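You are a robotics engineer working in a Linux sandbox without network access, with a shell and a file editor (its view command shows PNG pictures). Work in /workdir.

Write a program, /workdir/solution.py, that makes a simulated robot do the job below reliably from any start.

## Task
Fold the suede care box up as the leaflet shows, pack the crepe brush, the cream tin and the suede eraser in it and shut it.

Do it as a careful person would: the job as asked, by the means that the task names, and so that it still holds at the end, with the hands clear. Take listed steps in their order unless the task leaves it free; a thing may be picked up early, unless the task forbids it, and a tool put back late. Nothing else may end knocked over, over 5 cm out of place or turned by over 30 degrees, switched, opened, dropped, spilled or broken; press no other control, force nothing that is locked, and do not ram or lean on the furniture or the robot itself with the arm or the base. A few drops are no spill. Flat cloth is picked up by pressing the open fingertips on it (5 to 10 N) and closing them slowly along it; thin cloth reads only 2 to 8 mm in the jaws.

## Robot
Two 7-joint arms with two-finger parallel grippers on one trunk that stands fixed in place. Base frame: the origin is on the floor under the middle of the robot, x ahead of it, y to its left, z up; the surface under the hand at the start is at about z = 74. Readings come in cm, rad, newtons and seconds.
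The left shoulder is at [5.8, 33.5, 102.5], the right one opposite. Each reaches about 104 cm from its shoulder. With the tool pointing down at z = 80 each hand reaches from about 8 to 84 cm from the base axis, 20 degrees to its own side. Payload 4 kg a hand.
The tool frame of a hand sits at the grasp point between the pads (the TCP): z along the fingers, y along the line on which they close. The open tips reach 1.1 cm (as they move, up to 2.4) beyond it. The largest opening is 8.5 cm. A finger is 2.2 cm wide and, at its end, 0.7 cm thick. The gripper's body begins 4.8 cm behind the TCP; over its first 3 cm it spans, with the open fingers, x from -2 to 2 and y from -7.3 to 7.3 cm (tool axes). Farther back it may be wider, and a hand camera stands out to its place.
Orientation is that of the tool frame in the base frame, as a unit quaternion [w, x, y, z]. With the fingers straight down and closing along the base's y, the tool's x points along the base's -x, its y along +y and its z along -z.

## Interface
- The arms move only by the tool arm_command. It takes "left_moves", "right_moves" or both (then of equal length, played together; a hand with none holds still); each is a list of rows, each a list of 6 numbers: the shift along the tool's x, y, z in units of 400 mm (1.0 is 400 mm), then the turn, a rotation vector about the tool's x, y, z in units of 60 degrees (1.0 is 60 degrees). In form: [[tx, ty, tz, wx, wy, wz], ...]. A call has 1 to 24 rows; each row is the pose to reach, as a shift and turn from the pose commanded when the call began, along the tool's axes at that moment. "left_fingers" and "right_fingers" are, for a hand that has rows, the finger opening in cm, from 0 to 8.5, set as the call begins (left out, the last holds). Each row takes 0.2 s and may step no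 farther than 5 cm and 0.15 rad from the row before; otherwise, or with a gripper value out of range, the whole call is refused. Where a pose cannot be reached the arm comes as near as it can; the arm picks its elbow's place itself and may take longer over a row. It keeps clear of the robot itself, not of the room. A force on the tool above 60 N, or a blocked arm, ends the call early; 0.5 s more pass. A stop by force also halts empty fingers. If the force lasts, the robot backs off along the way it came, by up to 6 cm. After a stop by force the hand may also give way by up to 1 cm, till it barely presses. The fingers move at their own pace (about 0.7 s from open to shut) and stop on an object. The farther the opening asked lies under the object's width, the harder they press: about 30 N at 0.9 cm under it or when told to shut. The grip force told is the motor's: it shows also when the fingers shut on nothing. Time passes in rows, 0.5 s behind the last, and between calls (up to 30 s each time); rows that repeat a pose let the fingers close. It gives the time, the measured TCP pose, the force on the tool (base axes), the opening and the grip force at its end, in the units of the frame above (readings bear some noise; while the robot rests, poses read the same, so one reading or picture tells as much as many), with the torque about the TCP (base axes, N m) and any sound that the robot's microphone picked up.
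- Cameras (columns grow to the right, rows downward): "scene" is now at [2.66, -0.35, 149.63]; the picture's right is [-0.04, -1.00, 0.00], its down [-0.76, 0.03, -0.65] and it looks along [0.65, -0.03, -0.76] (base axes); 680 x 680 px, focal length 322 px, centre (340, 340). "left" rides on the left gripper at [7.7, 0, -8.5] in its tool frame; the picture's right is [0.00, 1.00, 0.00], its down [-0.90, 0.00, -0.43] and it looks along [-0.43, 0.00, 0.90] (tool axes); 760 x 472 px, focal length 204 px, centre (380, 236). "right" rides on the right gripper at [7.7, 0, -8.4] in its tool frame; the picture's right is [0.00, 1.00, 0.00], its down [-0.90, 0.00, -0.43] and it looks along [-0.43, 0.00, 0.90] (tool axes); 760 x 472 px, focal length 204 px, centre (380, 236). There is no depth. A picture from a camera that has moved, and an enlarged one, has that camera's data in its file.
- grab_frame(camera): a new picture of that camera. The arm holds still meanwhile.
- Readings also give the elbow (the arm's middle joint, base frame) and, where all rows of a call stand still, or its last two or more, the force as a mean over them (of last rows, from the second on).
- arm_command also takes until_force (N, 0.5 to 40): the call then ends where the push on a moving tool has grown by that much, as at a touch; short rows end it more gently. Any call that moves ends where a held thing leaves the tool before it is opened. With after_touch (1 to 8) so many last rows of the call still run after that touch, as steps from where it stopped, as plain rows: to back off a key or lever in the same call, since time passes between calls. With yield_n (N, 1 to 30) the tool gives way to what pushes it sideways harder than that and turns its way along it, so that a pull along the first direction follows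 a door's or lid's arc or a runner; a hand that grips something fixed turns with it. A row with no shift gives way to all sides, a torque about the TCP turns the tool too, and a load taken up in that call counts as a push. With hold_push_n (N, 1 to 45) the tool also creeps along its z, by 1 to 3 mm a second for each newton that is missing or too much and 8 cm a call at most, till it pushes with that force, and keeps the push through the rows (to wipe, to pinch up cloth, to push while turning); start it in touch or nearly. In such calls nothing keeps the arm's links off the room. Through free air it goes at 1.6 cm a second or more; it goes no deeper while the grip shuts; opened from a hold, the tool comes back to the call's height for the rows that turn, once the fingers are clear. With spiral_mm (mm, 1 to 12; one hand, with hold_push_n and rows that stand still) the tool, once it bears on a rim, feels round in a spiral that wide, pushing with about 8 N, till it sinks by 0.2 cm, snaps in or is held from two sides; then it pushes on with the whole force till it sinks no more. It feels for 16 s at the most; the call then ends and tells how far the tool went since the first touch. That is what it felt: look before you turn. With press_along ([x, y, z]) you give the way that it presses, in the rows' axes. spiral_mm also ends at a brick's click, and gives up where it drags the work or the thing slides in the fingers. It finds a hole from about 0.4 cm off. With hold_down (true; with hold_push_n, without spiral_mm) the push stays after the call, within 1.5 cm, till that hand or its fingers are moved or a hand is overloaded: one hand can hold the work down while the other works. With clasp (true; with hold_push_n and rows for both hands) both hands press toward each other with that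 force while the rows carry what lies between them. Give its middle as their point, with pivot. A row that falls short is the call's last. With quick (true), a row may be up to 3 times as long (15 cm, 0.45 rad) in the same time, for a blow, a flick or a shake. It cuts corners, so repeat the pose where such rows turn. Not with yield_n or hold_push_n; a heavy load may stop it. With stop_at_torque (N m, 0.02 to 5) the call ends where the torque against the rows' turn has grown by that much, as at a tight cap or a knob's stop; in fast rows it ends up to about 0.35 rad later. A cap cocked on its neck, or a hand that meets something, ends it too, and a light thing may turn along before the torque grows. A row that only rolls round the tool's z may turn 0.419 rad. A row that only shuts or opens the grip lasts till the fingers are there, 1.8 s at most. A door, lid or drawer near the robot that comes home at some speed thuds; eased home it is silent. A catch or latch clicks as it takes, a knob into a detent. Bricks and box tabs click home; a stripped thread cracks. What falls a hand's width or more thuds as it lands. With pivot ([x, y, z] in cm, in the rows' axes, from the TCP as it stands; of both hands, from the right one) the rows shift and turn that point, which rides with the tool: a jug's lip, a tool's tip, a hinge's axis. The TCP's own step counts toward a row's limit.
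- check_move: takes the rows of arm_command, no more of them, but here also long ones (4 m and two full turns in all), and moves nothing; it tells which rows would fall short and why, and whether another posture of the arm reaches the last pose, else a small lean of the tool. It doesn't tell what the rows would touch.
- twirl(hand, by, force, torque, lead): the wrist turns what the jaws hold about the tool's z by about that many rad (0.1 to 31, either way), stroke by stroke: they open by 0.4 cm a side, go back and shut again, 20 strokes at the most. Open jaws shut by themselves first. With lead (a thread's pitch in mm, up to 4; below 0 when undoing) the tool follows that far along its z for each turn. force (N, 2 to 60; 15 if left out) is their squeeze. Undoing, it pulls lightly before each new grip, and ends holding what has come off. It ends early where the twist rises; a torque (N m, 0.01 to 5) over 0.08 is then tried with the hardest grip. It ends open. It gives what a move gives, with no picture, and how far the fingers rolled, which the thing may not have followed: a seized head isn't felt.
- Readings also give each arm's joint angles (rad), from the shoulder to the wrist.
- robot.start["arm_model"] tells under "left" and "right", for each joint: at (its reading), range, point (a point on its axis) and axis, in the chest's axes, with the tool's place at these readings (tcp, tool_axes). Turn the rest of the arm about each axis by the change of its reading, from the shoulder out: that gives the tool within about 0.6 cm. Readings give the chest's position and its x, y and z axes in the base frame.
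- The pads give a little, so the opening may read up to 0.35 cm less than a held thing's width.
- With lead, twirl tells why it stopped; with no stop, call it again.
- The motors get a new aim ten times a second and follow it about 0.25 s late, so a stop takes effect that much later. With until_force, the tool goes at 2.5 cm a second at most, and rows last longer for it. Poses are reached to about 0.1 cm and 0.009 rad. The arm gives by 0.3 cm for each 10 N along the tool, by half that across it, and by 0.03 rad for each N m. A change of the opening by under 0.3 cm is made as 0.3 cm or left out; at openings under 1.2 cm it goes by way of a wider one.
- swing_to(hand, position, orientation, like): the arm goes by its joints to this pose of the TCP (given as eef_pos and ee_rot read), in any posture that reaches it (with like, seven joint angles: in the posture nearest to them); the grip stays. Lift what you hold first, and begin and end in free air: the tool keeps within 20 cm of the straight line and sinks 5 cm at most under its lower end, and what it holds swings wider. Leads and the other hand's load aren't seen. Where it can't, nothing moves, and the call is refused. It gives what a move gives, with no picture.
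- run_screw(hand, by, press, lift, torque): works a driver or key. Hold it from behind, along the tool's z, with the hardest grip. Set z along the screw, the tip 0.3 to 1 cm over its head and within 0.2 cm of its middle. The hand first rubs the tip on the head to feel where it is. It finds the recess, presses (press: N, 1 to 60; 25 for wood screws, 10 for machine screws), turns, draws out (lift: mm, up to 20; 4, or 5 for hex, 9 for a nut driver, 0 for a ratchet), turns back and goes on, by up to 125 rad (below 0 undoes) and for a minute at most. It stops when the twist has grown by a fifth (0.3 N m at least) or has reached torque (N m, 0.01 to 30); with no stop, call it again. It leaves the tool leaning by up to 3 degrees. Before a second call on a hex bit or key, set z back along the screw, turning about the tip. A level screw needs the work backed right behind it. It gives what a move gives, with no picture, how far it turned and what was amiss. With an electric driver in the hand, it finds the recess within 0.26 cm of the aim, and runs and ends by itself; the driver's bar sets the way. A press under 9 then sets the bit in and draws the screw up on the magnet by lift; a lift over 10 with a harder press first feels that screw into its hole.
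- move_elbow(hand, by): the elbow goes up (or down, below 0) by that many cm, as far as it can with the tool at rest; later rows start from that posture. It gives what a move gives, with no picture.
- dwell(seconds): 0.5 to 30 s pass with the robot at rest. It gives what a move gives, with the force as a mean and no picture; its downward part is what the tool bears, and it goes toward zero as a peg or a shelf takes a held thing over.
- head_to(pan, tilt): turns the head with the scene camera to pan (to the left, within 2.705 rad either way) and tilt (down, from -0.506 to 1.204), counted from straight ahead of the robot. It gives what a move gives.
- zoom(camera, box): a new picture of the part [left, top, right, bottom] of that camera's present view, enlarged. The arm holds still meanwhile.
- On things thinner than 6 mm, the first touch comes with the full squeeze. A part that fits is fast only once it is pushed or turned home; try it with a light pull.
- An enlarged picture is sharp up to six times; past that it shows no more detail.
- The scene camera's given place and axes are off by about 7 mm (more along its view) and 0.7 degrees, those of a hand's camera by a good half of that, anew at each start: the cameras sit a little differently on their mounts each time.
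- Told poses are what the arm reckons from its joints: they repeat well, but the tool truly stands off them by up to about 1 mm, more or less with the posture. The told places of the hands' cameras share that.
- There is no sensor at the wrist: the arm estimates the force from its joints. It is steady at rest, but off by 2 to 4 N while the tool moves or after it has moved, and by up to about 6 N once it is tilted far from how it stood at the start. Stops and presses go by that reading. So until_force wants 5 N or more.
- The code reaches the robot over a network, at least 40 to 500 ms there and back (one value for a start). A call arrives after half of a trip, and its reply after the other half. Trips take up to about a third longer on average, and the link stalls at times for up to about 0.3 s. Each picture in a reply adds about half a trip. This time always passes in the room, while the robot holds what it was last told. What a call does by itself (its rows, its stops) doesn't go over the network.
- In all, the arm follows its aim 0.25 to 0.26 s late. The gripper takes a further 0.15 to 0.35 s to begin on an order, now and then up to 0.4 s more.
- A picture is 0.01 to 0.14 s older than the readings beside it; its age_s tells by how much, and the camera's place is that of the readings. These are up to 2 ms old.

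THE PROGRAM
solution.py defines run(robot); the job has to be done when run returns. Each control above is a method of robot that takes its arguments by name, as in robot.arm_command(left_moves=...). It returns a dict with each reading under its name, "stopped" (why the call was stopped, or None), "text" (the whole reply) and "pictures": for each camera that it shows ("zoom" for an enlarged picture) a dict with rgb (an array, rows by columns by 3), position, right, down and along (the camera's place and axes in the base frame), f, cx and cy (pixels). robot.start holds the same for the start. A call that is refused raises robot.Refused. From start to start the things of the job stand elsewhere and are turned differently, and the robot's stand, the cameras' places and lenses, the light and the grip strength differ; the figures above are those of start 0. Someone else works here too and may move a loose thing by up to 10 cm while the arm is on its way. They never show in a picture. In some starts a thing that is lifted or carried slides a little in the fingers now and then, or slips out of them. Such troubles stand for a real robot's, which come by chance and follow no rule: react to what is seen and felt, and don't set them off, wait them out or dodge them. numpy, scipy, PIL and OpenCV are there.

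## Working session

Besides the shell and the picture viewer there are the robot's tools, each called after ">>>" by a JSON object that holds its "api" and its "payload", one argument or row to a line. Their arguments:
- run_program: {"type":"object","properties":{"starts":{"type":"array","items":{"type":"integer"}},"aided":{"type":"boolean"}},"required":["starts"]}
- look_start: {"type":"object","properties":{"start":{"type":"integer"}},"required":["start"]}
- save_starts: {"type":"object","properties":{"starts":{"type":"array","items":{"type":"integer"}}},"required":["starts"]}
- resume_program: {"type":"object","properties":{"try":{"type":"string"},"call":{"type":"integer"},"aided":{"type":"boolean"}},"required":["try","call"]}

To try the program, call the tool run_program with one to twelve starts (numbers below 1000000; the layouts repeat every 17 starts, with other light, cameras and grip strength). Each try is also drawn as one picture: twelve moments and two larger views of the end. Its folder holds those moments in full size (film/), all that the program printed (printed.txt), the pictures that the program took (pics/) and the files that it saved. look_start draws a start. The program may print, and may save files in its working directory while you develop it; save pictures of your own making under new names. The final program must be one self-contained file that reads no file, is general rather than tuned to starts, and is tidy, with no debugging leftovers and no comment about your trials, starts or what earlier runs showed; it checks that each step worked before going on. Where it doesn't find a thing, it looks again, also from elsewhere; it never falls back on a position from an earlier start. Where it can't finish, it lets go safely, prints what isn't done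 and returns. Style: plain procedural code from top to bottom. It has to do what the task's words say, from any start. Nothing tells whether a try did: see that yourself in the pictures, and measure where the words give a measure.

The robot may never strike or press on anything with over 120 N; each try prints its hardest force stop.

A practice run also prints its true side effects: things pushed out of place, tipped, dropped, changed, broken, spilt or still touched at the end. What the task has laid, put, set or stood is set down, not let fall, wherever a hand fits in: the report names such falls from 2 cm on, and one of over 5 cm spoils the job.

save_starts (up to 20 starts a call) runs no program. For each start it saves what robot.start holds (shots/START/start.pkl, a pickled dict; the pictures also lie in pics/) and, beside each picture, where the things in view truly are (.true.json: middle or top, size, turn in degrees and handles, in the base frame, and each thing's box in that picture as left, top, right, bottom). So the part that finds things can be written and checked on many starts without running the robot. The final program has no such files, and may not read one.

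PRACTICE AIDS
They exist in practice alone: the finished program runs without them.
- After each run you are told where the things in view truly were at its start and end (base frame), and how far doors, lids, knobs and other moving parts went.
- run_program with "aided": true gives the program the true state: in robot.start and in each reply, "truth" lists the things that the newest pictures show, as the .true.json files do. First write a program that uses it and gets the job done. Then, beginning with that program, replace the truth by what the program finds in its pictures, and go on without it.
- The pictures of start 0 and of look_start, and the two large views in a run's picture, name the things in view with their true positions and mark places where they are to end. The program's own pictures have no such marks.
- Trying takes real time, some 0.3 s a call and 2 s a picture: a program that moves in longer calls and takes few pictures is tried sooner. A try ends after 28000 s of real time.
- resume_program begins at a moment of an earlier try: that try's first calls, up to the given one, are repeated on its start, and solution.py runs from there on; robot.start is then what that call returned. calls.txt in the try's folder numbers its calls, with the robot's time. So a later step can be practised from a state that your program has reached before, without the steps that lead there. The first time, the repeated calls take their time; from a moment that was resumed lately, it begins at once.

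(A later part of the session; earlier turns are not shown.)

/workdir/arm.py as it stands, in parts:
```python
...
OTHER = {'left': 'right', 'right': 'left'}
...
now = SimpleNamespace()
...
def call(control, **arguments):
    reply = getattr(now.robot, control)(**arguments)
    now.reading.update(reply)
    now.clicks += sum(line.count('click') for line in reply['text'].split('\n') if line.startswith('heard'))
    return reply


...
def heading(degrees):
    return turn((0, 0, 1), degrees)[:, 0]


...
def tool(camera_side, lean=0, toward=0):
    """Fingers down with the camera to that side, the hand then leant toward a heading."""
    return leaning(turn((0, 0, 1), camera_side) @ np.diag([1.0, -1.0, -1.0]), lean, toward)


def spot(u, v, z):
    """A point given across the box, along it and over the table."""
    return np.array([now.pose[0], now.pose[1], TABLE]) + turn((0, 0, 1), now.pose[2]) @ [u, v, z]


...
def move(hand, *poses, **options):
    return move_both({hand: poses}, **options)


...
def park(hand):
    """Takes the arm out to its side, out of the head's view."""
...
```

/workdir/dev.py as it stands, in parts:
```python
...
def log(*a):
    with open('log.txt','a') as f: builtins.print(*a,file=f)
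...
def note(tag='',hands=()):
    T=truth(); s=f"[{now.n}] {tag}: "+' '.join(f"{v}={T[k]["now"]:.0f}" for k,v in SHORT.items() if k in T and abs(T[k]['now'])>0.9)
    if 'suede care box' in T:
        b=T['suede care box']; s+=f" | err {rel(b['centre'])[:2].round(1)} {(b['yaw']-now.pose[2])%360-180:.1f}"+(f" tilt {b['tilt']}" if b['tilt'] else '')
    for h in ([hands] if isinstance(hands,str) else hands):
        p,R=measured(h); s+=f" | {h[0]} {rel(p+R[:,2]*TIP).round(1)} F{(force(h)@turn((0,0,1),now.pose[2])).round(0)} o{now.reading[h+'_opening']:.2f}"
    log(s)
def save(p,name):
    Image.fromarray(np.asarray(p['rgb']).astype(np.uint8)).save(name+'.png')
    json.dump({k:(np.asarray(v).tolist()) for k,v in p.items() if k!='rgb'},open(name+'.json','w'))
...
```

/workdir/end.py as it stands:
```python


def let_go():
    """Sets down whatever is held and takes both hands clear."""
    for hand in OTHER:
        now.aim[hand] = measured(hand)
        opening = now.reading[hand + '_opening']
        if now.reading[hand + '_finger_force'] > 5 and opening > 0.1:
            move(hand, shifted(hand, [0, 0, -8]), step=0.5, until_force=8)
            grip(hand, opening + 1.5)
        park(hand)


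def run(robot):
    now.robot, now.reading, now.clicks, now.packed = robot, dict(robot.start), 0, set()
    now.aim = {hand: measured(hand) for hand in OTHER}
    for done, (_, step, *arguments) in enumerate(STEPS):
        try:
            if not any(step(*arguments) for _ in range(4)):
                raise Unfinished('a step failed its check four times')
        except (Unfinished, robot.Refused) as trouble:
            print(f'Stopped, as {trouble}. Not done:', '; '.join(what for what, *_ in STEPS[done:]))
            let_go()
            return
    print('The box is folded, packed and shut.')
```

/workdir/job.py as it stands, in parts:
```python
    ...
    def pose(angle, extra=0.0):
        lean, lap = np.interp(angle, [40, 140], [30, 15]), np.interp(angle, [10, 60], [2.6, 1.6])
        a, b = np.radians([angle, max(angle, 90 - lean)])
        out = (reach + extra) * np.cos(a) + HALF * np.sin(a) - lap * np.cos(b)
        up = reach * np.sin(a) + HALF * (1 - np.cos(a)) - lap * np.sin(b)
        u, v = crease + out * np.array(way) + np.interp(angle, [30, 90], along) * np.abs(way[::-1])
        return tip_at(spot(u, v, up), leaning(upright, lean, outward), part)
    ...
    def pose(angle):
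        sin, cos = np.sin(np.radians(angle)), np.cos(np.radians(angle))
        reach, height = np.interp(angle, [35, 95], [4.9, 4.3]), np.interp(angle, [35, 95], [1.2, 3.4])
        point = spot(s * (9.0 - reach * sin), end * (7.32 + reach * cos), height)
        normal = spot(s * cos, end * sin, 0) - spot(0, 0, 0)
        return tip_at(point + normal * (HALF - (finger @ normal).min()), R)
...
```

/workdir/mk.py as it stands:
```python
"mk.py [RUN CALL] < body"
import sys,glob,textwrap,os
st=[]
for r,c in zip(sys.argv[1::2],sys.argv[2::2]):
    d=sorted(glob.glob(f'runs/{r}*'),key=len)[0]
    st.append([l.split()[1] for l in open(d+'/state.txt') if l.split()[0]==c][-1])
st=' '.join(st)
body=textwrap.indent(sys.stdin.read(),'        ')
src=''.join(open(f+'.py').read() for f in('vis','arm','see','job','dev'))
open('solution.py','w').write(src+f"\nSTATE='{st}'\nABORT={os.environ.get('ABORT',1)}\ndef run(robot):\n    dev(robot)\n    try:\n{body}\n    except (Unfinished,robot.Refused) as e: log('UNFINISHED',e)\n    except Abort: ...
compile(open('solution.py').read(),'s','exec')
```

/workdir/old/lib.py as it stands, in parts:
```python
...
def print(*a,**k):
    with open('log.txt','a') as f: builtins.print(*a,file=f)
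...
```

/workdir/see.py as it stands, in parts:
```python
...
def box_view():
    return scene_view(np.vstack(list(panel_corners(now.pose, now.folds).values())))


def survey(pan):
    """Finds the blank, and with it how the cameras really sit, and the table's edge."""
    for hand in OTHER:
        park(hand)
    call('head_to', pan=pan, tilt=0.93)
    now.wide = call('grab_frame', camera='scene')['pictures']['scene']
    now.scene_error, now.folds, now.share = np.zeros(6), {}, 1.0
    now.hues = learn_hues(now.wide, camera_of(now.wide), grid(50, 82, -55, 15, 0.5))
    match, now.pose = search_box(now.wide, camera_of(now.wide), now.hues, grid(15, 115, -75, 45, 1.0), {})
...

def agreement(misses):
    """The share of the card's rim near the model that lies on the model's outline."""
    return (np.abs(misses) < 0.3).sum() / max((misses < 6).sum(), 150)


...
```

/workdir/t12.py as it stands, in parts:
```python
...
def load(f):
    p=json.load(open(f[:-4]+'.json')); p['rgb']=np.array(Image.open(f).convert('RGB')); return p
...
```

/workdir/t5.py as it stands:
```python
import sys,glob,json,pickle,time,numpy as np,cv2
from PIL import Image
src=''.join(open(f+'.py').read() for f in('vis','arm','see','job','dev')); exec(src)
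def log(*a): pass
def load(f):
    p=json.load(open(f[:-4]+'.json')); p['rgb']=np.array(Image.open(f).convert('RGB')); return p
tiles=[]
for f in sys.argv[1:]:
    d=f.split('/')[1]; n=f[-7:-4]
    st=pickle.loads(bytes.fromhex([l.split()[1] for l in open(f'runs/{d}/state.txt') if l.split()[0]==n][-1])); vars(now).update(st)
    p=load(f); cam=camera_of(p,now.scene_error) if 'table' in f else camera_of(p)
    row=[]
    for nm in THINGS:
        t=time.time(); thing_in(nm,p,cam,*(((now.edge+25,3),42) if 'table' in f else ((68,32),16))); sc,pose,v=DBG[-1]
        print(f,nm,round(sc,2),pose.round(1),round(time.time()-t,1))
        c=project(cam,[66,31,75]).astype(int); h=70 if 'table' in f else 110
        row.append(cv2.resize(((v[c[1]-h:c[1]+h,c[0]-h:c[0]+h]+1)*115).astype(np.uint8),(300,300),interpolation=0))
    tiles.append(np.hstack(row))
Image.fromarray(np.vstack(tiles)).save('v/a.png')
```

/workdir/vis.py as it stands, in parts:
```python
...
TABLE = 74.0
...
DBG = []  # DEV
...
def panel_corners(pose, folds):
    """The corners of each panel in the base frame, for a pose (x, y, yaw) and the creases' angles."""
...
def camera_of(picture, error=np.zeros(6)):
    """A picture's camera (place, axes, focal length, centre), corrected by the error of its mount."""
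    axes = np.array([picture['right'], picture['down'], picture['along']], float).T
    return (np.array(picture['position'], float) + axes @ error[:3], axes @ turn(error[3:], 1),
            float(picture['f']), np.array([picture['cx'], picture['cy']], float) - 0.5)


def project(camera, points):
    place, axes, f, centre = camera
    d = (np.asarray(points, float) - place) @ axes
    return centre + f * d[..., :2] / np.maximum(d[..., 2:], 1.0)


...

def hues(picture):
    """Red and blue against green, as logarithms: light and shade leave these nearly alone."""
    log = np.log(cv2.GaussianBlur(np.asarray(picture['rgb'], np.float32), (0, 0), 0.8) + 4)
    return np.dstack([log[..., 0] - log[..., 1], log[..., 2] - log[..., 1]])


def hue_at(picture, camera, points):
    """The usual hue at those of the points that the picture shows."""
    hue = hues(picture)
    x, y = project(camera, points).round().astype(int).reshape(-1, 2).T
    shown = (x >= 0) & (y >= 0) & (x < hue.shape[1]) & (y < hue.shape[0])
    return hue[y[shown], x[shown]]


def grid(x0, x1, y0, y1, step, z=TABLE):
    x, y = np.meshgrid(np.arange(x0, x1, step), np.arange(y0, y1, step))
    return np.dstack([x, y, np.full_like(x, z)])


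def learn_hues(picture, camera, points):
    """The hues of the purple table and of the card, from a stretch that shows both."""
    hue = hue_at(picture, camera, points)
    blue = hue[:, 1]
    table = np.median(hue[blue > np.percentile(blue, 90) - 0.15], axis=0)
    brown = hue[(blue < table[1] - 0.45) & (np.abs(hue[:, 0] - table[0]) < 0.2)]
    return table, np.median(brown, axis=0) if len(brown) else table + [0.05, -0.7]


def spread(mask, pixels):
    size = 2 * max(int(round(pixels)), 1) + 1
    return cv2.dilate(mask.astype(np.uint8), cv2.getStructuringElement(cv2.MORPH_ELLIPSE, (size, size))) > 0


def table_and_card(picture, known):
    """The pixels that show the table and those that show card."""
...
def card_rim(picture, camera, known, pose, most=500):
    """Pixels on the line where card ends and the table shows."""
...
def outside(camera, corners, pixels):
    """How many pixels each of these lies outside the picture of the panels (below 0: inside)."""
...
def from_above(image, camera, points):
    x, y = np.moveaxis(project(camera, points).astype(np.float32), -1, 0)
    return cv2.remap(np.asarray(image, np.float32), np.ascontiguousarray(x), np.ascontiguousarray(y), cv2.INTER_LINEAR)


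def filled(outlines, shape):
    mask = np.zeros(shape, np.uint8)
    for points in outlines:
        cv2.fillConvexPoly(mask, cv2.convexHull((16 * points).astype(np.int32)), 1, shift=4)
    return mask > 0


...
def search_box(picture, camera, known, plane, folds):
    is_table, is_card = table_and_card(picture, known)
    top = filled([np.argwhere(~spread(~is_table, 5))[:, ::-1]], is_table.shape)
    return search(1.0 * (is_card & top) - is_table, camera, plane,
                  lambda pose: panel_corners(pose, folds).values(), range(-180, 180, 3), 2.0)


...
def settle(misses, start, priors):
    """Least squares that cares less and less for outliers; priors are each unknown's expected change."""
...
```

```bash
cd /workdir && ls shots shots/0 shots/0/pics; cat t11.py; head -c 900 shots/0/pics/000_scene.true.json
```

```text
shots:
0
1
10
11
12
13
14
15
16
2
2000
2001
2002
2003
2004
2005
2006
2007
2008
2009
2010
2011
2012
2013
2014
2015
2016
2017
2018
2019
3
4
5
6
7
8
9

shots/0:
pics
start.pkl

shots/0/pics:
000_left.json
000_left.png
000_left.true.json
000_right.json
000_right.png
000_right.true.json
000_scene.json
000_scene.png
000_scene.true.json
exec(open('t5.py').read().split("tiles=[]")[0])
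from multiprocessing import Pool
def one(f):
    d=f.split('/')[1]; n=f[-7:-4]
    st=pickle.loads(bytes.fromhex([l.split()[1] for l in open(f'runs/{d}/state.txt') if l.split()[0]==n][-1])); vars(now).update(st)
    p=load(f); cam=camera_of(p,now.scene_error); r=[]
    for nm in THINGS: thing_in(nm,p,cam,(now.edge+25,3),42); r.append(DBG.pop()[0])
    return r
R=np.array(Pool(6).map(one,sorted(glob.glob('runs/05[678]*/table*.png')+glob.glob('runs/060*/table*.png')))); print(len(R),R.min(0),np.median(R,0))
def two(s):
    st=pickle.load(open(f'shots/{s}/start.pkl','rb')); p=st['pictures']['scene']
    T=json.load(open(glob.glob(f'shots/{s}/**/*scene*.true.json',recursive=True)[0])); T=T if isinstance(T,list) else T.get('things',T); t=[t for t in T if t['name']=='suede care box'][0]
    k=learn_hues(p,camera_of(p),grid(50,82,-55,15,.5)); m,pose=search_box(p,camera_of(p),k,grid(15,115,-75,45,1.),{},range(-180,180,3))
    return s,round(float(m),2),round(float(np.linalg.norm(pose[:2]-t['centre'][:2])),1),round((t['yaw']-pose[2])%360-180)
print(Pool(6).map(two,range(17)))
{"time_s": 0.0, "things": [{"name": "suede care box", "centre": [64.2, -14.8, 74.1], "size": [17.3, 15.3, 0.3], "yaw": 179.0, "tilt": 0, "foot_top_z": [74.0, 74.3], "box": [352, 323, 409, 369]}, {"name": "crepe brush", "centre": [79.6, 18.8, 75.3], "size": [10.0, 3.4, 2.6], "yaw": 26.0, "tilt": 0, "foot_top_z": [74.0, 76.6], "box": [262, 298, 282, 323]}, {"name": "suede care box inside", "top": [64.2, -15.0, 74.3], "size": [14.6, 11.6], "yaw": 179.0}, {"name": "cream tin", "centre": [74.6, 9.2, 75.1], "size": [5.2, 5.2, 2.2], "yaw": 177.0, "tilt": 0, "foot_top_z": [74.0, 76.2], "box": [292, 313, 309, 329]}, {"name": "suede eraser", "centre": [63.7, 20.9, 74.9], "size": [5.8, 2.7, 1.9], "yaw": -138.0, "tilt":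 0, "foot_top_z": [74.0, 75.9], "box": [251, 340, 270, 358]}, {"name": "suede care box right side", "centre": [52.9, -14.7, 74.1], "moves": "turns", "axis": [0.01, 1.0, 0.0], "pivot":
```

>>> {"api": "save_starts", "payload": {
  "starts": [2020,2021,2022,2023,2024,2025,2026,2027,2028,2029,2030,2031,2032,2033,2034,2035,2036,2037,2038,2039]
}}

```text
shots/2020: start.pkl, pics/000_scene.true.json, pics/000_right.true.json, pics/000_left.true.json
shots/2021: start.pkl, pics/000_scene.true.json, pics/000_right.true.json, pics/000_left.true.json
shots/2022: start.pkl, pics/000_scene.true.json, pics/000_right.true.json, pics/000_left.true.json
shots/2023: start.pkl, pics/000_scene.true.json, pics/000_right.true.json, pics/000_left.true.json
shots/2024: start.pkl, pics/000_scene.true.json, pics/000_right.true.json, pics/000_left.true.json
shots/2025: start.pkl, pics/000_scene.true.json, pics/000_right.true.json, pics/000_left.true.json
shots/2026: start.pkl, pics/000_scene.true.json, pics/000_right.true.json, pics/000_left.true.json
shots/2027: start.pkl, pics/000_scene.true.json, pics/000_right.true.json, pics/000_left.true.json
shots/2028: start.pkl, pics/000_scene.true.json, pics/000_right.true.json, pics/000_left.true.json
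shots/2029: start.pkl, pics/000_scene.true.json, pics/000_right.true.json, pics/000_left.true.json
shots/2030: start.pkl, pics/000_scene.true.json, pics/000_right.true.json, pics/000_left.true.json
shots/2031: start.pkl, pics/000_scene.true.json, pics/000_right.true.json, pics/000_left.true.json
shots/2032: start.pkl, pics/000_scene.true.json, pics/000_right.true.json, pics/000_left.true.json
shots/2033: start.pkl, pics/000_scene.true.json, pics/000_right.true.json, pics/000_left.true.json
shots/2034: start.pkl, pics/000_scene.true.json, pics/000_right.true.json, pics/000_left.true.json
shots/2035: start.pkl, pics/000_scene.true.json, pics/000_right.true.json, pics/000_left.true.json
shots/2036: start.pkl, pics/000_scene.true.json, pics/000_right.true.json, pics/000_left.true.json
shots/2037: start.pkl, pics/000_scene.true.json, pics/000_right.true.json, pics/000_left.true.json
shots/2038: start.pkl, pics/000_scene.true.json, pics/000_right.true.json, pics/000_left.true.json
shots/2039: start.pkl, pics/000_scene.true.json, pics/000_right.true.json, pics/000_left.true.json
```

>>> {"api": "save_starts", "payload": {
  "starts": [2040,2041,2042,2043,2044,2045,2046,2047,2048,2049,2050,2051,2052,2053,2054,2055,2056,2057,2058,2059]
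}}

```text
shots/2040: start.pkl, pics/000_scene.true.json, pics/000_right.true.json, pics/000_left.true.json
shots/2041: start.pkl, pics/000_scene.true.json, pics/000_right.true.json, pics/000_left.true.json
shots/2042: start.pkl, pics/000_scene.true.json, pics/000_right.true.json, pics/000_left.true.json
shots/2043: start.pkl, pics/000_scene.true.json, pics/000_right.true.json, pics/000_left.true.json
shots/2044: start.pkl, pics/000_scene.true.json, pics/000_right.true.json, pics/000_left.true.json
shots/2045: start.pkl, pics/000_scene.true.json, pics/000_right.true.json, pics/000_left.true.json
shots/2046: start.pkl, pics/000_scene.true.json, pics/000_right.true.json, pics/000_left.true.json
shots/2047: start.pkl, pics/000_scene.true.json, pics/000_right.true.json, pics/000_left.true.json
shots/2048: start.pkl, pics/000_scene.true.json, pics/000_right.true.json, pics/000_left.true.json
shots/2049: start.pkl, pics/000_scene.true.json, pics/000_right.true.json, pics/000_left.true.json
shots/2050: start.pkl, pics/000_scene.true.json, pics/000_right.true.json, pics/000_left.true.json
shots/2051: start.pkl, pics/000_scene.true.json, pics/000_right.true.json, pics/000_left.true.json
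shots/2052: start.pkl, pics/000_scene.true.json, pics/000_right.true.json, pics/000_left.true.json
shots/2053: start.pkl, pics/000_scene.true.json, pics/000_right.true.json, pics/000_left.true.json
shots/2054: start.pkl, pics/000_scene.true.json, pics/000_right.true.json, pics/000_left.true.json
shots/2055: start.pkl, pics/000_scene.true.json, pics/000_right.true.json, pics/000_left.true.json
shots/2056: start.pkl, pics/000_scene.true.json, pics/000_right.true.json, pics/000_left.true.json
shots/2057: start.pkl, pics/000_scene.true.json, pics/000_right.true.json, pics/000_left.true.json
shots/2058: start.pkl, pics/000_scene.true.json, pics/000_right.true.json, pics/000_left.true.json
shots/2059: start.pkl, pics/000_scene.true.json, pics/000_right.true.json, pics/000_left.true.json
```

>>> {"api": "save_starts", "payload": {
  "starts": [2060,2061,2062,2063,2064,2065,2066,2067,2068,2069,2070,2071,2072,2073,2074,2075,2076,2077,2078,2079]
}}

```text
shots/2060: start.pkl, pics/000_scene.true.json, pics/000_right.true.json, pics/000_left.true.json
shots/2061: start.pkl, pics/000_scene.true.json, pics/000_right.true.json, pics/000_left.true.json
shots/2062: start.pkl, pics/000_scene.true.json, pics/000_right.true.json, pics/000_left.true.json
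shots/2063: start.pkl, pics/000_scene.true.json, pics/000_right.true.json, pics/000_left.true.json
shots/2064: start.pkl, pics/000_scene.true.json, pics/000_right.true.json, pics/000_left.true.json
shots/2065: start.pkl, pics/000_scene.true.json, pics/000_right.true.json, pics/000_left.true.json
shots/2066: start.pkl, pics/000_scene.true.json, pics/000_right.true.json, pics/000_left.true.json
shots/2067: start.pkl, pics/000_scene.true.json, pics/000_right.true.json, pics/000_left.true.json
shots/2068: start.pkl, pics/000_scene.true.json, pics/000_right.true.json, pics/000_left.true.json
shots/2069: start.pkl, pics/000_scene.true.json, pics/000_right.true.json, pics/000_left.true.json
shots/2070: start.pkl, pics/000_scene.true.json, pics/000_right.true.json, pics/000_left.true.json
shots/2071: start.pkl, pics/000_scene.true.json, pics/000_right.true.json, pics/000_left.true.json
shots/2072: start.pkl, pics/000_scene.true.json, pics/000_right.true.json, pics/000_left.true.json
shots/2073: start.pkl, pics/000_scene.true.json, pics/000_right.true.json, pics/000_left.true.json
shots/2074: start.pkl, pics/000_scene.true.json, pics/000_right.true.json, pics/000_left.true.json
shots/2075: start.pkl, pics/000_scene.true.json, pics/000_right.true.json, pics/000_left.true.json
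shots/2076: start.pkl, pics/000_scene.true.json, pics/000_right.true.json, pics/000_left.true.json
shots/2077: start.pkl, pics/000_scene.true.json, pics/000_right.true.json, pics/000_left.true.json
shots/2078: start.pkl, pics/000_scene.true.json, pics/000_right.true.json, pics/000_left.true.json
shots/2079: start.pkl, pics/000_scene.true.json, pics/000_right.true.json, pics/000_left.true.json
```

>>> {"api": "save_starts", "payload": {
  "starts": [2080,2081,2082,2083,2084,2085,2086,2087,2088,2089,2090,2091,2092,2093,2094,2095,2096,2097,65,67]
}}

```text
shots/2080: start.pkl, pics/000_scene.true.json, pics/000_right.true.json, pics/000_left.true.json
shots/2081: start.pkl, pics/000_scene.true.json, pics/000_right.true.json, pics/000_left.true.json
shots/2082: start.pkl, pics/000_scene.true.json, pics/000_right.true.json, pics/000_left.true.json
shots/2083: start.pkl, pics/000_scene.true.json, pics/000_right.true.json, pics/000_left.true.json
shots/2084: start.pkl, pics/000_scene.true.json, pics/000_right.true.json, pics/000_left.true.json
shots/2085: start.pkl, pics/000_scene.true.json, pics/000_right.true.json, pics/000_left.true.json
shots/2086: start.pkl, pics/000_scene.true.json, pics/000_right.true.json, pics/000_left.true.json
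shots/2087: start.pkl, pics/000_scene.true.json, pics/000_right.true.json, pics/000_left.true.json
shots/2088: start.pkl, pics/000_scene.true.json, pics/000_right.true.json, pics/000_left.true.json
shots/2089: start.pkl, pics/000_scene.true.json, pics/000_right.true.json, pics/000_left.true.json
shots/2090: start.pkl, pics/000_scene.true.json, pics/000_right.true.json, pics/000_left.true.json
shots/2091: start.pkl, pics/000_scene.true.json, pics/000_right.true.json, pics/000_left.true.json
shots/2092: start.pkl, pics/000_scene.true.json, pics/000_right.true.json, pics/000_left.true.json
shots/2093: start.pkl, pics/000_scene.true.json, pics/000_right.true.json, pics/000_left.true.json
shots/2094: start.pkl, pics/000_scene.true.json, pics/000_right.true.json, pics/000_left.true.json
shots/2095: start.pkl, pics/000_scene.true.json, pics/000_right.true.json, pics/000_left.true.json
shots/2096: start.pkl, pics/000_scene.true.json, pics/000_right.true.json, pics/000_left.true.json
shots/2097: start.pkl, pics/000_scene.true.json, pics/000_right.true.json, pics/000_left.true.json
shots/65: start.pkl, pics/000_scene.true.json, pics/000_right.true.json, pics/000_left.true.json
shots/67: start.pkl, pics/000_scene.true.json, pics/000_right.true.json, pics/000_left.true.json
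```

```bash
cd /workdir && nproc && ls shots | wc -l && cat > t13.py <<'E'
import sys,glob,json,pickle,os
from PIL import Image
from multiprocessing import Pool
exec(open('vis.py').read())
np.set_printoptions(suppress=True,precision=2,linewidth=200)
def one(s):
    cv2.setNumThreads(1)
    st=pickle.load(open(f'shots/{s}/start.pkl','rb'))
    T=json.load(open(f'shots/{s}/pics/000_scene.true.json'))['things']; t=[t for t in T if t['name']=='suede care box'][0]
    true=np.r_[t['centre'][:2],t['yaw']-180]
    out=[s]
    for c in('scene','right','left'):
        p=st['pictures'][c]; cam=camera_of(p)
        inside=filled([project(cam,x) for x in panel_corners(true,{}).values()],p['rgb'].shape[:2])
        k=learn_hues(p,cam,grid(50,82,-55,15,.5))
        tb,cd=table_and_card(p,k)
        H=hues(p); lum=p['rgb'][...,1]
        x,y=project(cam,grid(52,80,-45,25,.5)).round().astype(int).reshape(-1,2).T; ok=(x>=0)&(y>=0)&(x<lum.shape[1])&(y<lum.shape[0]); x,y=x[ok],y[ok]
        m=H[y,x,1]>np.percentile(H[y,x,1],90)-.08
        card=inside&(lum>60)&(H[...,1]<k[0][1]-.2)
        out+=[*np.median(p['rgb'][y[m],x[m]],axis=0),*np.median(H[y[m],x[m]],axis=0),*(np.median(H[card],axis=0) if card.sum()>50 else [np.nan]*2)]
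    p=st['pictures']['scene']; k=learn_hues(p,camera_of(p),grid(50,82,-55,15,.5)); m,pose=search_box(p,camera_of(p),k,grid(15,115,-75,45,1.),{})
    return out+[m,*(pose[:2]-true[:2]),(pose[2]-true[2]+180)%360-180]
R=np.array(Pool(6).map(one,sorted(map(int,os.listdir('shots')))),float); np.save('v/R.npy',R)
for i,c in enumerate(('scene','right','left')):
    A=R[:,1+7*i:8+7*i]; A=np.c_[A,A[:,4]-A[:,6]]
    print(c,'R G B tred tblue cred cblue gap'); print(np.nanpercentile(A,[0,5,50,95,100],axis=0))
    print(' brightest',R[np.argsort(-A[:,1])[:6],0],'darkest',R[np.argsort(A[:,1])[:4],0],'least gap',R[np.argsort(A[:,7])[:6],0])
print(np.percentile(R[:,-4:],[0,2,10,50,90,98,100],axis=0)); d=np.hypot(R[:,-3],R[:,-2]); o=np.argsort(-d)[:12]; print(np.c_[R[o,0],R[o,-4:]])
E
time python3 t13.py
```

```text
2
117
scene R G B tred tblue cred cblue gap
[[ 95.    89.   116.     0.03   0.15   0.09  -0.38   0.49]
 [111.8   99.4  128.     0.04   0.18   0.1   -0.35   0.5 ]
 [133.   120.   155.     0.09   0.23   0.15  -0.29   0.52]
 [169.   152.2  193.2    0.16   0.29   0.22  -0.24   0.54]
 [193.   169.   207.     0.23   0.33   0.29  -0.18   0.54]]
 brightest [2047. 2009. 2016. 2067. 2082. 2050.] darkest [  10. 2079. 2091. 2015.] least gap [2067.   15. 2082. 2004. 2009.   65.]
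right R G B tred tblue cred cblue gap
[[129.   117.   146.    -0.     0.09   0.05  -0.36   0.32]
 [148.   136.6  169.6    0.04   0.16   0.09  -0.33   0.44]
 [177.   162.   205.     0.09   0.22   0.14  -0.27   0.49]
 [217.2  200.2  247.2    0.13   0.26   0.19  -0.22   0.51]
 [253.   229.   254.     0.17   0.3    0.22  -0.16   0.53]]
 brightest [2047.   65. 2081.   14. 2080.   15.] darkest [2003. 2001. 2097. 2094.] least gap [2081.   65. 2047.   15. 2082. 2026.]
left R G B tred tblue cred cblue gap
[[145.   128.   154.     0.01   0.1    0.06  -0.34   0.33]
 [152.2  141.   177.     0.04   0.15   0.09  -0.33   0.43]
 [183.   168.   209.     0.09   0.21   0.14  -0.27   0.48]
 [232.6  208.4  252.4    0.14   0.27   0.2   -0.21   0.51]
 [255.   229.   255.     0.18   0.3    0.23  -0.17   0.51]]
 brightest [2081. 2082. 2047.    2. 2020. 2045.] darkest [2024. 2095. 2001.    3.] least gap [2081. 2082. 2047.   15.   65. 2045.]
[[ 1.35 -3.3  -2.4  -2.  ]
 [ 1.43 -1.9  -1.7  -2.  ]
 [ 1.52 -0.94 -1.2  -1.  ]
 [ 1.73  0.1  -0.2   0.  ]
 [ 1.8   1.7   0.98  2.  ]
 [ 1.82  2.2   1.47  2.  ]
 [ 1.83  3.3   1.6   2.  ]]
[[2015.      1.72   -3.3    -0.5     1.  ]
 [2097.      1.62    3.3    -0.5     1.  ]
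 [  67.      1.73   -2.9    -0.1     0.  ]
 [2021.      1.76    2.3    -1.7    -1.  ]
 [  14.      1.73    2.     -1.9    -1.  ]
 [2032.      1.8     2.7    -0.5    -2.  ]
 [2078.      1.39   -2.      1.6    -1.  ]
 [2045.      1.66    0.1    -2.4     2.  ]
 [   9.      1.8     1.7    -1.5     1.  ]
 [2089.      1.77    1.3    -1.7    -1.  ]
 [2061.      1.49    2.     -0.4     2.  ]
 [2020.      1.71    2.      0.1    -1.  ]]
real	0m28.633s
user	0m51.708s
sys	0m2.129s
```

```bash
cd /workdir && cat > t14.py <<'E'
import sys,glob,json,pickle,os
from PIL import Image
exec(open('vis.py').read())
np.set_printoptions(suppress=True,precision=2,linewidth=200)
def tb(f):
    rgb=np.array(Image.open(f).convert('RGB')); H=hues({'rgb':rgb}); m=(H[...,1]>np.percentile(H[...,1],92)-.06)&(rgb[...,2]>90)
    return np.median(rgb[m],axis=0)[2]
for d in sorted(glob.glob('runs/061*'))+sorted(glob.glob('runs/067*')):
    r=[tb(f) for f in sorted(glob.glob(d+'/raw*.png'))[::3]]; t=[tb(f) for f in glob.glob(d+'/table*.png')]; h=[tb(f) for f in sorted(glob.glob(d+'/hand*.png'))]; s=[tb(f) for f in sorted(glob.glob(d+'/sv*.png'))]
    print(d,np.percentile(r,[0,50,100]) if r else '',t and (min(t),max(t)),np.array(h),s)
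E
python3 t14.py | sed 's/np.float64//g'; cat t5.py | head -20
```

```text
runs/061_start34 [174. 183. 186.] ((183.0), (184.0)) [200. 219. 214. 215. 223. 238.] []
runs/061_start35 [160. 167. 170.] ((169.0), (170.0)) [194. 180. 159. 158. 204. 181.] []
runs/061_start37 [165. 171. 174.] ((172.0), (174.0)) [186. 196. 185. 209. 194. 193.] []
runs/061_start38 [192. 196. 198.] ((196.0), (198.0)) [173. 168. 168. 181. 182. 177. 196. 194. 181. 182. 183. 193.] []
runs/061_start39 [159. 166. 172.] ((173.0), (175.0)) [190. 194. 199. 204. 188. 188.] []
runs/061_start40 [167. 173. 176.] ((176.0), (177.0)) [211. 206. 201. 202. 198. 209. 202. 205.] []
runs/061_start41 [158. 163. 166.] ((168.0), (169.0)) [148. 158. 150. 157. 153. 146. 154. 174.] []
runs/061_start42 [142. 146. 149.] ((148.0), (150.0)) [169. 148. 161. 174. 164. 161.] []
runs/061_start44 [187. 193. 196.] ((193.0), (195.0)) [204. 194. 174. 187. 182. 194.] []
runs/061_start45 [171. 175. 178.] ((174.0), (175.0)) [165. 182. 191. 189. 184. 203.] []
runs/061_start46 [139. 144. 147.] ((144.0), (146.0)) [172. 176. 181. 171. 166. 179.] []
runs/061_start47 [181. 190. 192.] ((192.0), (193.0)) [198. 192. 184. 176. 199. 195.] []
runs/067_start65  [] [] [(213.0), (253.0), (231.0), (233.0), (174.0)]
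runs/067_start67  [] [] [(218.0), (196.0), (200.0), (178.0), (140.0)]
import sys,glob,json,pickle,time,numpy as np,cv2
from PIL import Image
src=''.join(open(f+'.py').read() for f in('vis','arm','see','job','dev')); exec(src)
def log(*a): pass
def load(f):
    p=json.load(open(f[:-4]+'.json')); p['rgb']=np.array(Image.open(f).convert('RGB')); return p
tiles=[]
for f in sys.argv[1:]:
    d=f.split('/')[1]; n=f[-7:-4]
    st=pickle.loads(bytes.fromhex([l.split()[1] for l in open(f'runs/{d}/state.txt') if l.split()[0]==n][-1])); vars(now).update(st)
    p=load(f); cam=camera_of(p,now.scene_error) if 'table' in f else camera_of(p)
    row=[]
    for nm in THINGS:
        t=time.time(); thing_in(nm,p,cam,*(((now.edge+25,3),42) if 'table' in f else ((68,32),16))); sc,pose,v=DBG[-1]
        print(f,nm,round(sc,2),pose.round(1),round(time.time()-t,1))
        c=project(cam,[66,31,75]).astype(int); h=70 if 'table' in f else 110
        row.append(cv2.resize(((v[c[1]-h:c[1]+h,c[0]-h:c[0]+h]+1)*115).astype(np.uint8),(300,300),interpolation=0))
    tiles.append(np.hstack(row))
Image.fromarray(np.vstack(tiles)).save('v/a.png')
```

```bash
cd /workdir && python3 - <<'E'
s=open('vis.py').read()
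old=s[s.index('def hues(picture):'):s.index('def hue_at(')]
new='''def hues(picture):
    """Red and blue against green, as logarithms: light and shade leave these nearly alone.

    Where the purple table is so bright that its blue is clipped, it is given back its usual blue.
    """
    rgb = cv2.GaussianBlur(np.asarray(picture['rgb'], np.float32), (0, 0), 0.8)
    red, green, blue = np.moveaxis(np.log(rgb + 4), -1, 0)
    clipped = (rgb[..., 2] > 247) & (blue > green + 0.03)
    return np.dstack([red - green, np.where(clipped, np.maximum(blue - green, 0.21), blue - green)])


'''
s=s.replace(old,new)
s=s.replace("brown = hue[(blue < table[1] - 0.45) &","brown = hue[(blue < table[1] - 0.36) &")
s=s.replace("else table + [0.05, -0.7]","else table + [0.05, -0.5]")
open('vis.py','w').write(s)

s=open('see.py').read()
old=s[s.index('def survey(pan):'):s.index('def agreement(')]
new='''def fit_by_hand(views, near):
    """The blank's pose from the hand's views of it, with the error of that camera's mount fitted along."""
    plane = grid(-45, 45, -45, 45, 1.0) + [*near[:2], 0]
    known = learn_hues(views[1], camera_of(views[1]), plane[30:-30, 30:-30])
    _, start = search_box(views[1], camera_of(views[1]), known, plane, {})
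    rims = [card_rim(view, camera_of(view), known, start) for view in views]

    def misses(x):
        corners = panel_corners(x[:3], {})
        return np.concatenate([outside(camera_of(view, x[3:9]), corners, rim) / per_cm - x[9]
                               for view, (rim, per_cm) in zip(views, rims)])
    x = settle(misses, np.r_[start, np.zeros(7)], [9] * 3 + [0.4] * 6 + [0.1])
    DBG.append((_, start, x))  # DEV
    return agreement(misses(x)), x[:3]


def fit_head_mount(picture, seen_at):
    """The error of the head camera's mount, from a picture that shows the blank at another pose than its true one."""
    camera = camera_of(picture)
    rim, per_cm = card_rim(picture, camera, now.hues, now.pose)
    corners = panel_corners(now.pose, {})
    rays = [(np.r_[pose[:2], TABLE] - camera[0]) @ camera[1] for pose in (seen_at, now.pose)]
    askew = np.degrees(np.cross(*rays) / np.prod(np.linalg.norm(rays, axis=1)))

    def misses(x):
        return outside(camera_of(picture, x[:6]), corners, rim) / per_cm - x[6]
    x = settle(misses, np.r_[np.zeros(3), askew, 0], [0.4] * 6 + [0.1])
    return agreement(misses(x)), x[:6]


def survey(pan):
    """Finds the blank, and with it how the cameras really sit, and the table's edge."""
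    for hand in OTHER:
        park(hand)
    call('head_to', pan=pan, tilt=0.93)
    now.wide = call('grab_frame', camera='scene')['pictures']['scene']
    now.scene_error, now.folds, now.share = np.zeros(6), {}, 1.0
    now.hues = learn_hues(now.wide, camera_of(now.wide), grid(50, 82, -55, 15, 0.5))
    match, now.pose = search_box(now.wide, camera_of(now.wide), now.hues, grid(15, 115, -75, 45, 1.0), {})
    if match < 1.1:
        return False
    seen_at, (close, _) = now.pose, box_view()

    middle, views = spot(0, -6, 17), []
    for side, lean, toward in ((-90, 18, 125), (0, 25, 180), (90, 18, -125)):
        move('right', (middle + 7 * heading(toward), tool(side, lean, toward)), step=4.5)
        views.append(call('grab_frame', camera='right')['pictures']['right'])
    for k, view in enumerate([*views, close, now.wide]): save(view, 'sv%03d_%d' % (now.n, k))  # DEV
    by_hand, now.pose = fit_by_hand(views, seen_at)
    by_head, now.scene_error = fit_head_mount(close, seen_at)

    plane = grid(20, 70, -45, 15, 0.2, TABLE - 3)
    shown = from_above(table_and_card(now.wide, now.hues)[0], camera_of(now.wide, now.scene_error), plane) > 0.5
    now.edge = float(np.median(plane[0, (~spread(~shown, 3)).argmax(1), 0])) - 0.9
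    note(f'survey {match:.2f} {DBG[-1][0]:.2f} {by_hand:.2f} {by_head:.2f} E{now.edge:.1f} {now.pose} {now.scene_error}')  # DEV
    return by_hand > 0.5 and by_head > 0.7 and max(abs(now.scene_error)) < 4


'''
s=s.replace(old,new)
open('see.py','w').write(s)
E
cat > t12.py <<'E'
import sys,glob,json
src=''.join(open(f+'.py').read() for f in('vis','arm','see','job','dev')); exec(src)
def load(f):
    p=json.load(open(f[:-4]+'.json')); p['rgb']=np.array(Image.open(f).convert('RGB')); return p
for d in sys.argv[1:]:
    P=[load(f) for f in sorted(glob.glob(d+'/sv*.png'))[:5]]
    views,close,wide=P[:3],P[3],P[4]
    now.hues=learn_hues(wide,camera_of(wide),grid(50,82,-55,15,0.5))
    m,pose=search_box(wide,camera_of(wide),now.hues,grid(15,115,-75,45,1.0),{})
    a,now.pose=fit_by_hand(views,pose); b,e=fit_head_mount(close,pose)
    print(d,f'{m:.2f}',pose,f'{DBG[-1][0]:.2f}',DBG[-1][1],f'{a:.2f}',DBG[-1][2],f'{b:.2f}',e)
E
time python3 t12.py runs/067_start65 runs/067_start67
```

```text
runs/067_start65 1.74 [ 65. -18. -30.] 1.63 [ 65. -18. -33.] 0.94 [ 64.92 -18.15 -31.17   0.1    0.06  -0.11   0.08   0.48  -0.85   0.05] 1.00 [ 0.67  0.15  0.65  0.17 -0.28 -0.51]
runs/067_start67 1.75 [ 63. -23.  21.] 1.76 [ 66. -23.  21.] 0.90 [ 65.88 -22.86  21.78  -0.48  -0.05  -0.1    0.17   0.12  -0.18   0.  ] 0.97 [ 0.2  -0.23  0.99  1.07 -0.27 -0.27]
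real	0m5.205s
user	0m6.884s
sys	0m0.254s
```

```bash
cd /workdir && mkdir -p old/v8 && cp vis.py arm.py see.py job.py end.py old/v8/ && ABORT=0 python3 mk.py <<< "steps()"; cat odd.py; df -h /workdir | tail -1
```

```text
"odd.py RUN...: only the unusual lines of each log"
import sys,glob,re,subprocess
for r in sys.argv[1:]:
    d=sorted(glob.glob(f'runs/{r}*'),key=len)[0]; print('=====',d); head=''
    L=subprocess.run(['python3','brief.py',r],capture_output=True,text=True).stdout.splitlines()
    for l in L:
        if l.startswith('##'):
            head=l
            if 'RETRY' in l: print(l); head=''
            continue
        m=re.search(r'look (\S+) d\[(\S+) (\S+) (\S+?) ?\]',l); F=[abs(float(x)) for f in re.findall(r'F\[([^]]*)\]',l) for x in f.split()]
        e=re.search(r'err \[(\S+) (\S+?) ?\] (\S+)',l); t=re.search(r'(brush|tin|eraser) (\S+) \[',l)
        odd=(m and (float(m[1])<.8 or max(abs(float(m[2])),abs(float(m[3])))>1.4)) or (e and (max(abs(float(e[1])),abs(float(e[2])))>(1 if t else .45) or not t and abs(float(e[3]))>2.5)) or (t and float(t[2])<1.5) or (F and max(F)>(17 if 'roll' in l else 27)) or (l.lstrip().startswith('<') and 'click' not in l and not('left the tool' in l and 'roll' in last)) or re.search('DONE|GAVE|UNFIN|refused|Error|nudged|tilt [1-9]',l)
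        if not l.lstrip().startswith('<'): last=l
        if odd:
            if head: print(head); head=''
            print(l[:150])

/dev/vda        252G  4.9G   77G   6% /
```

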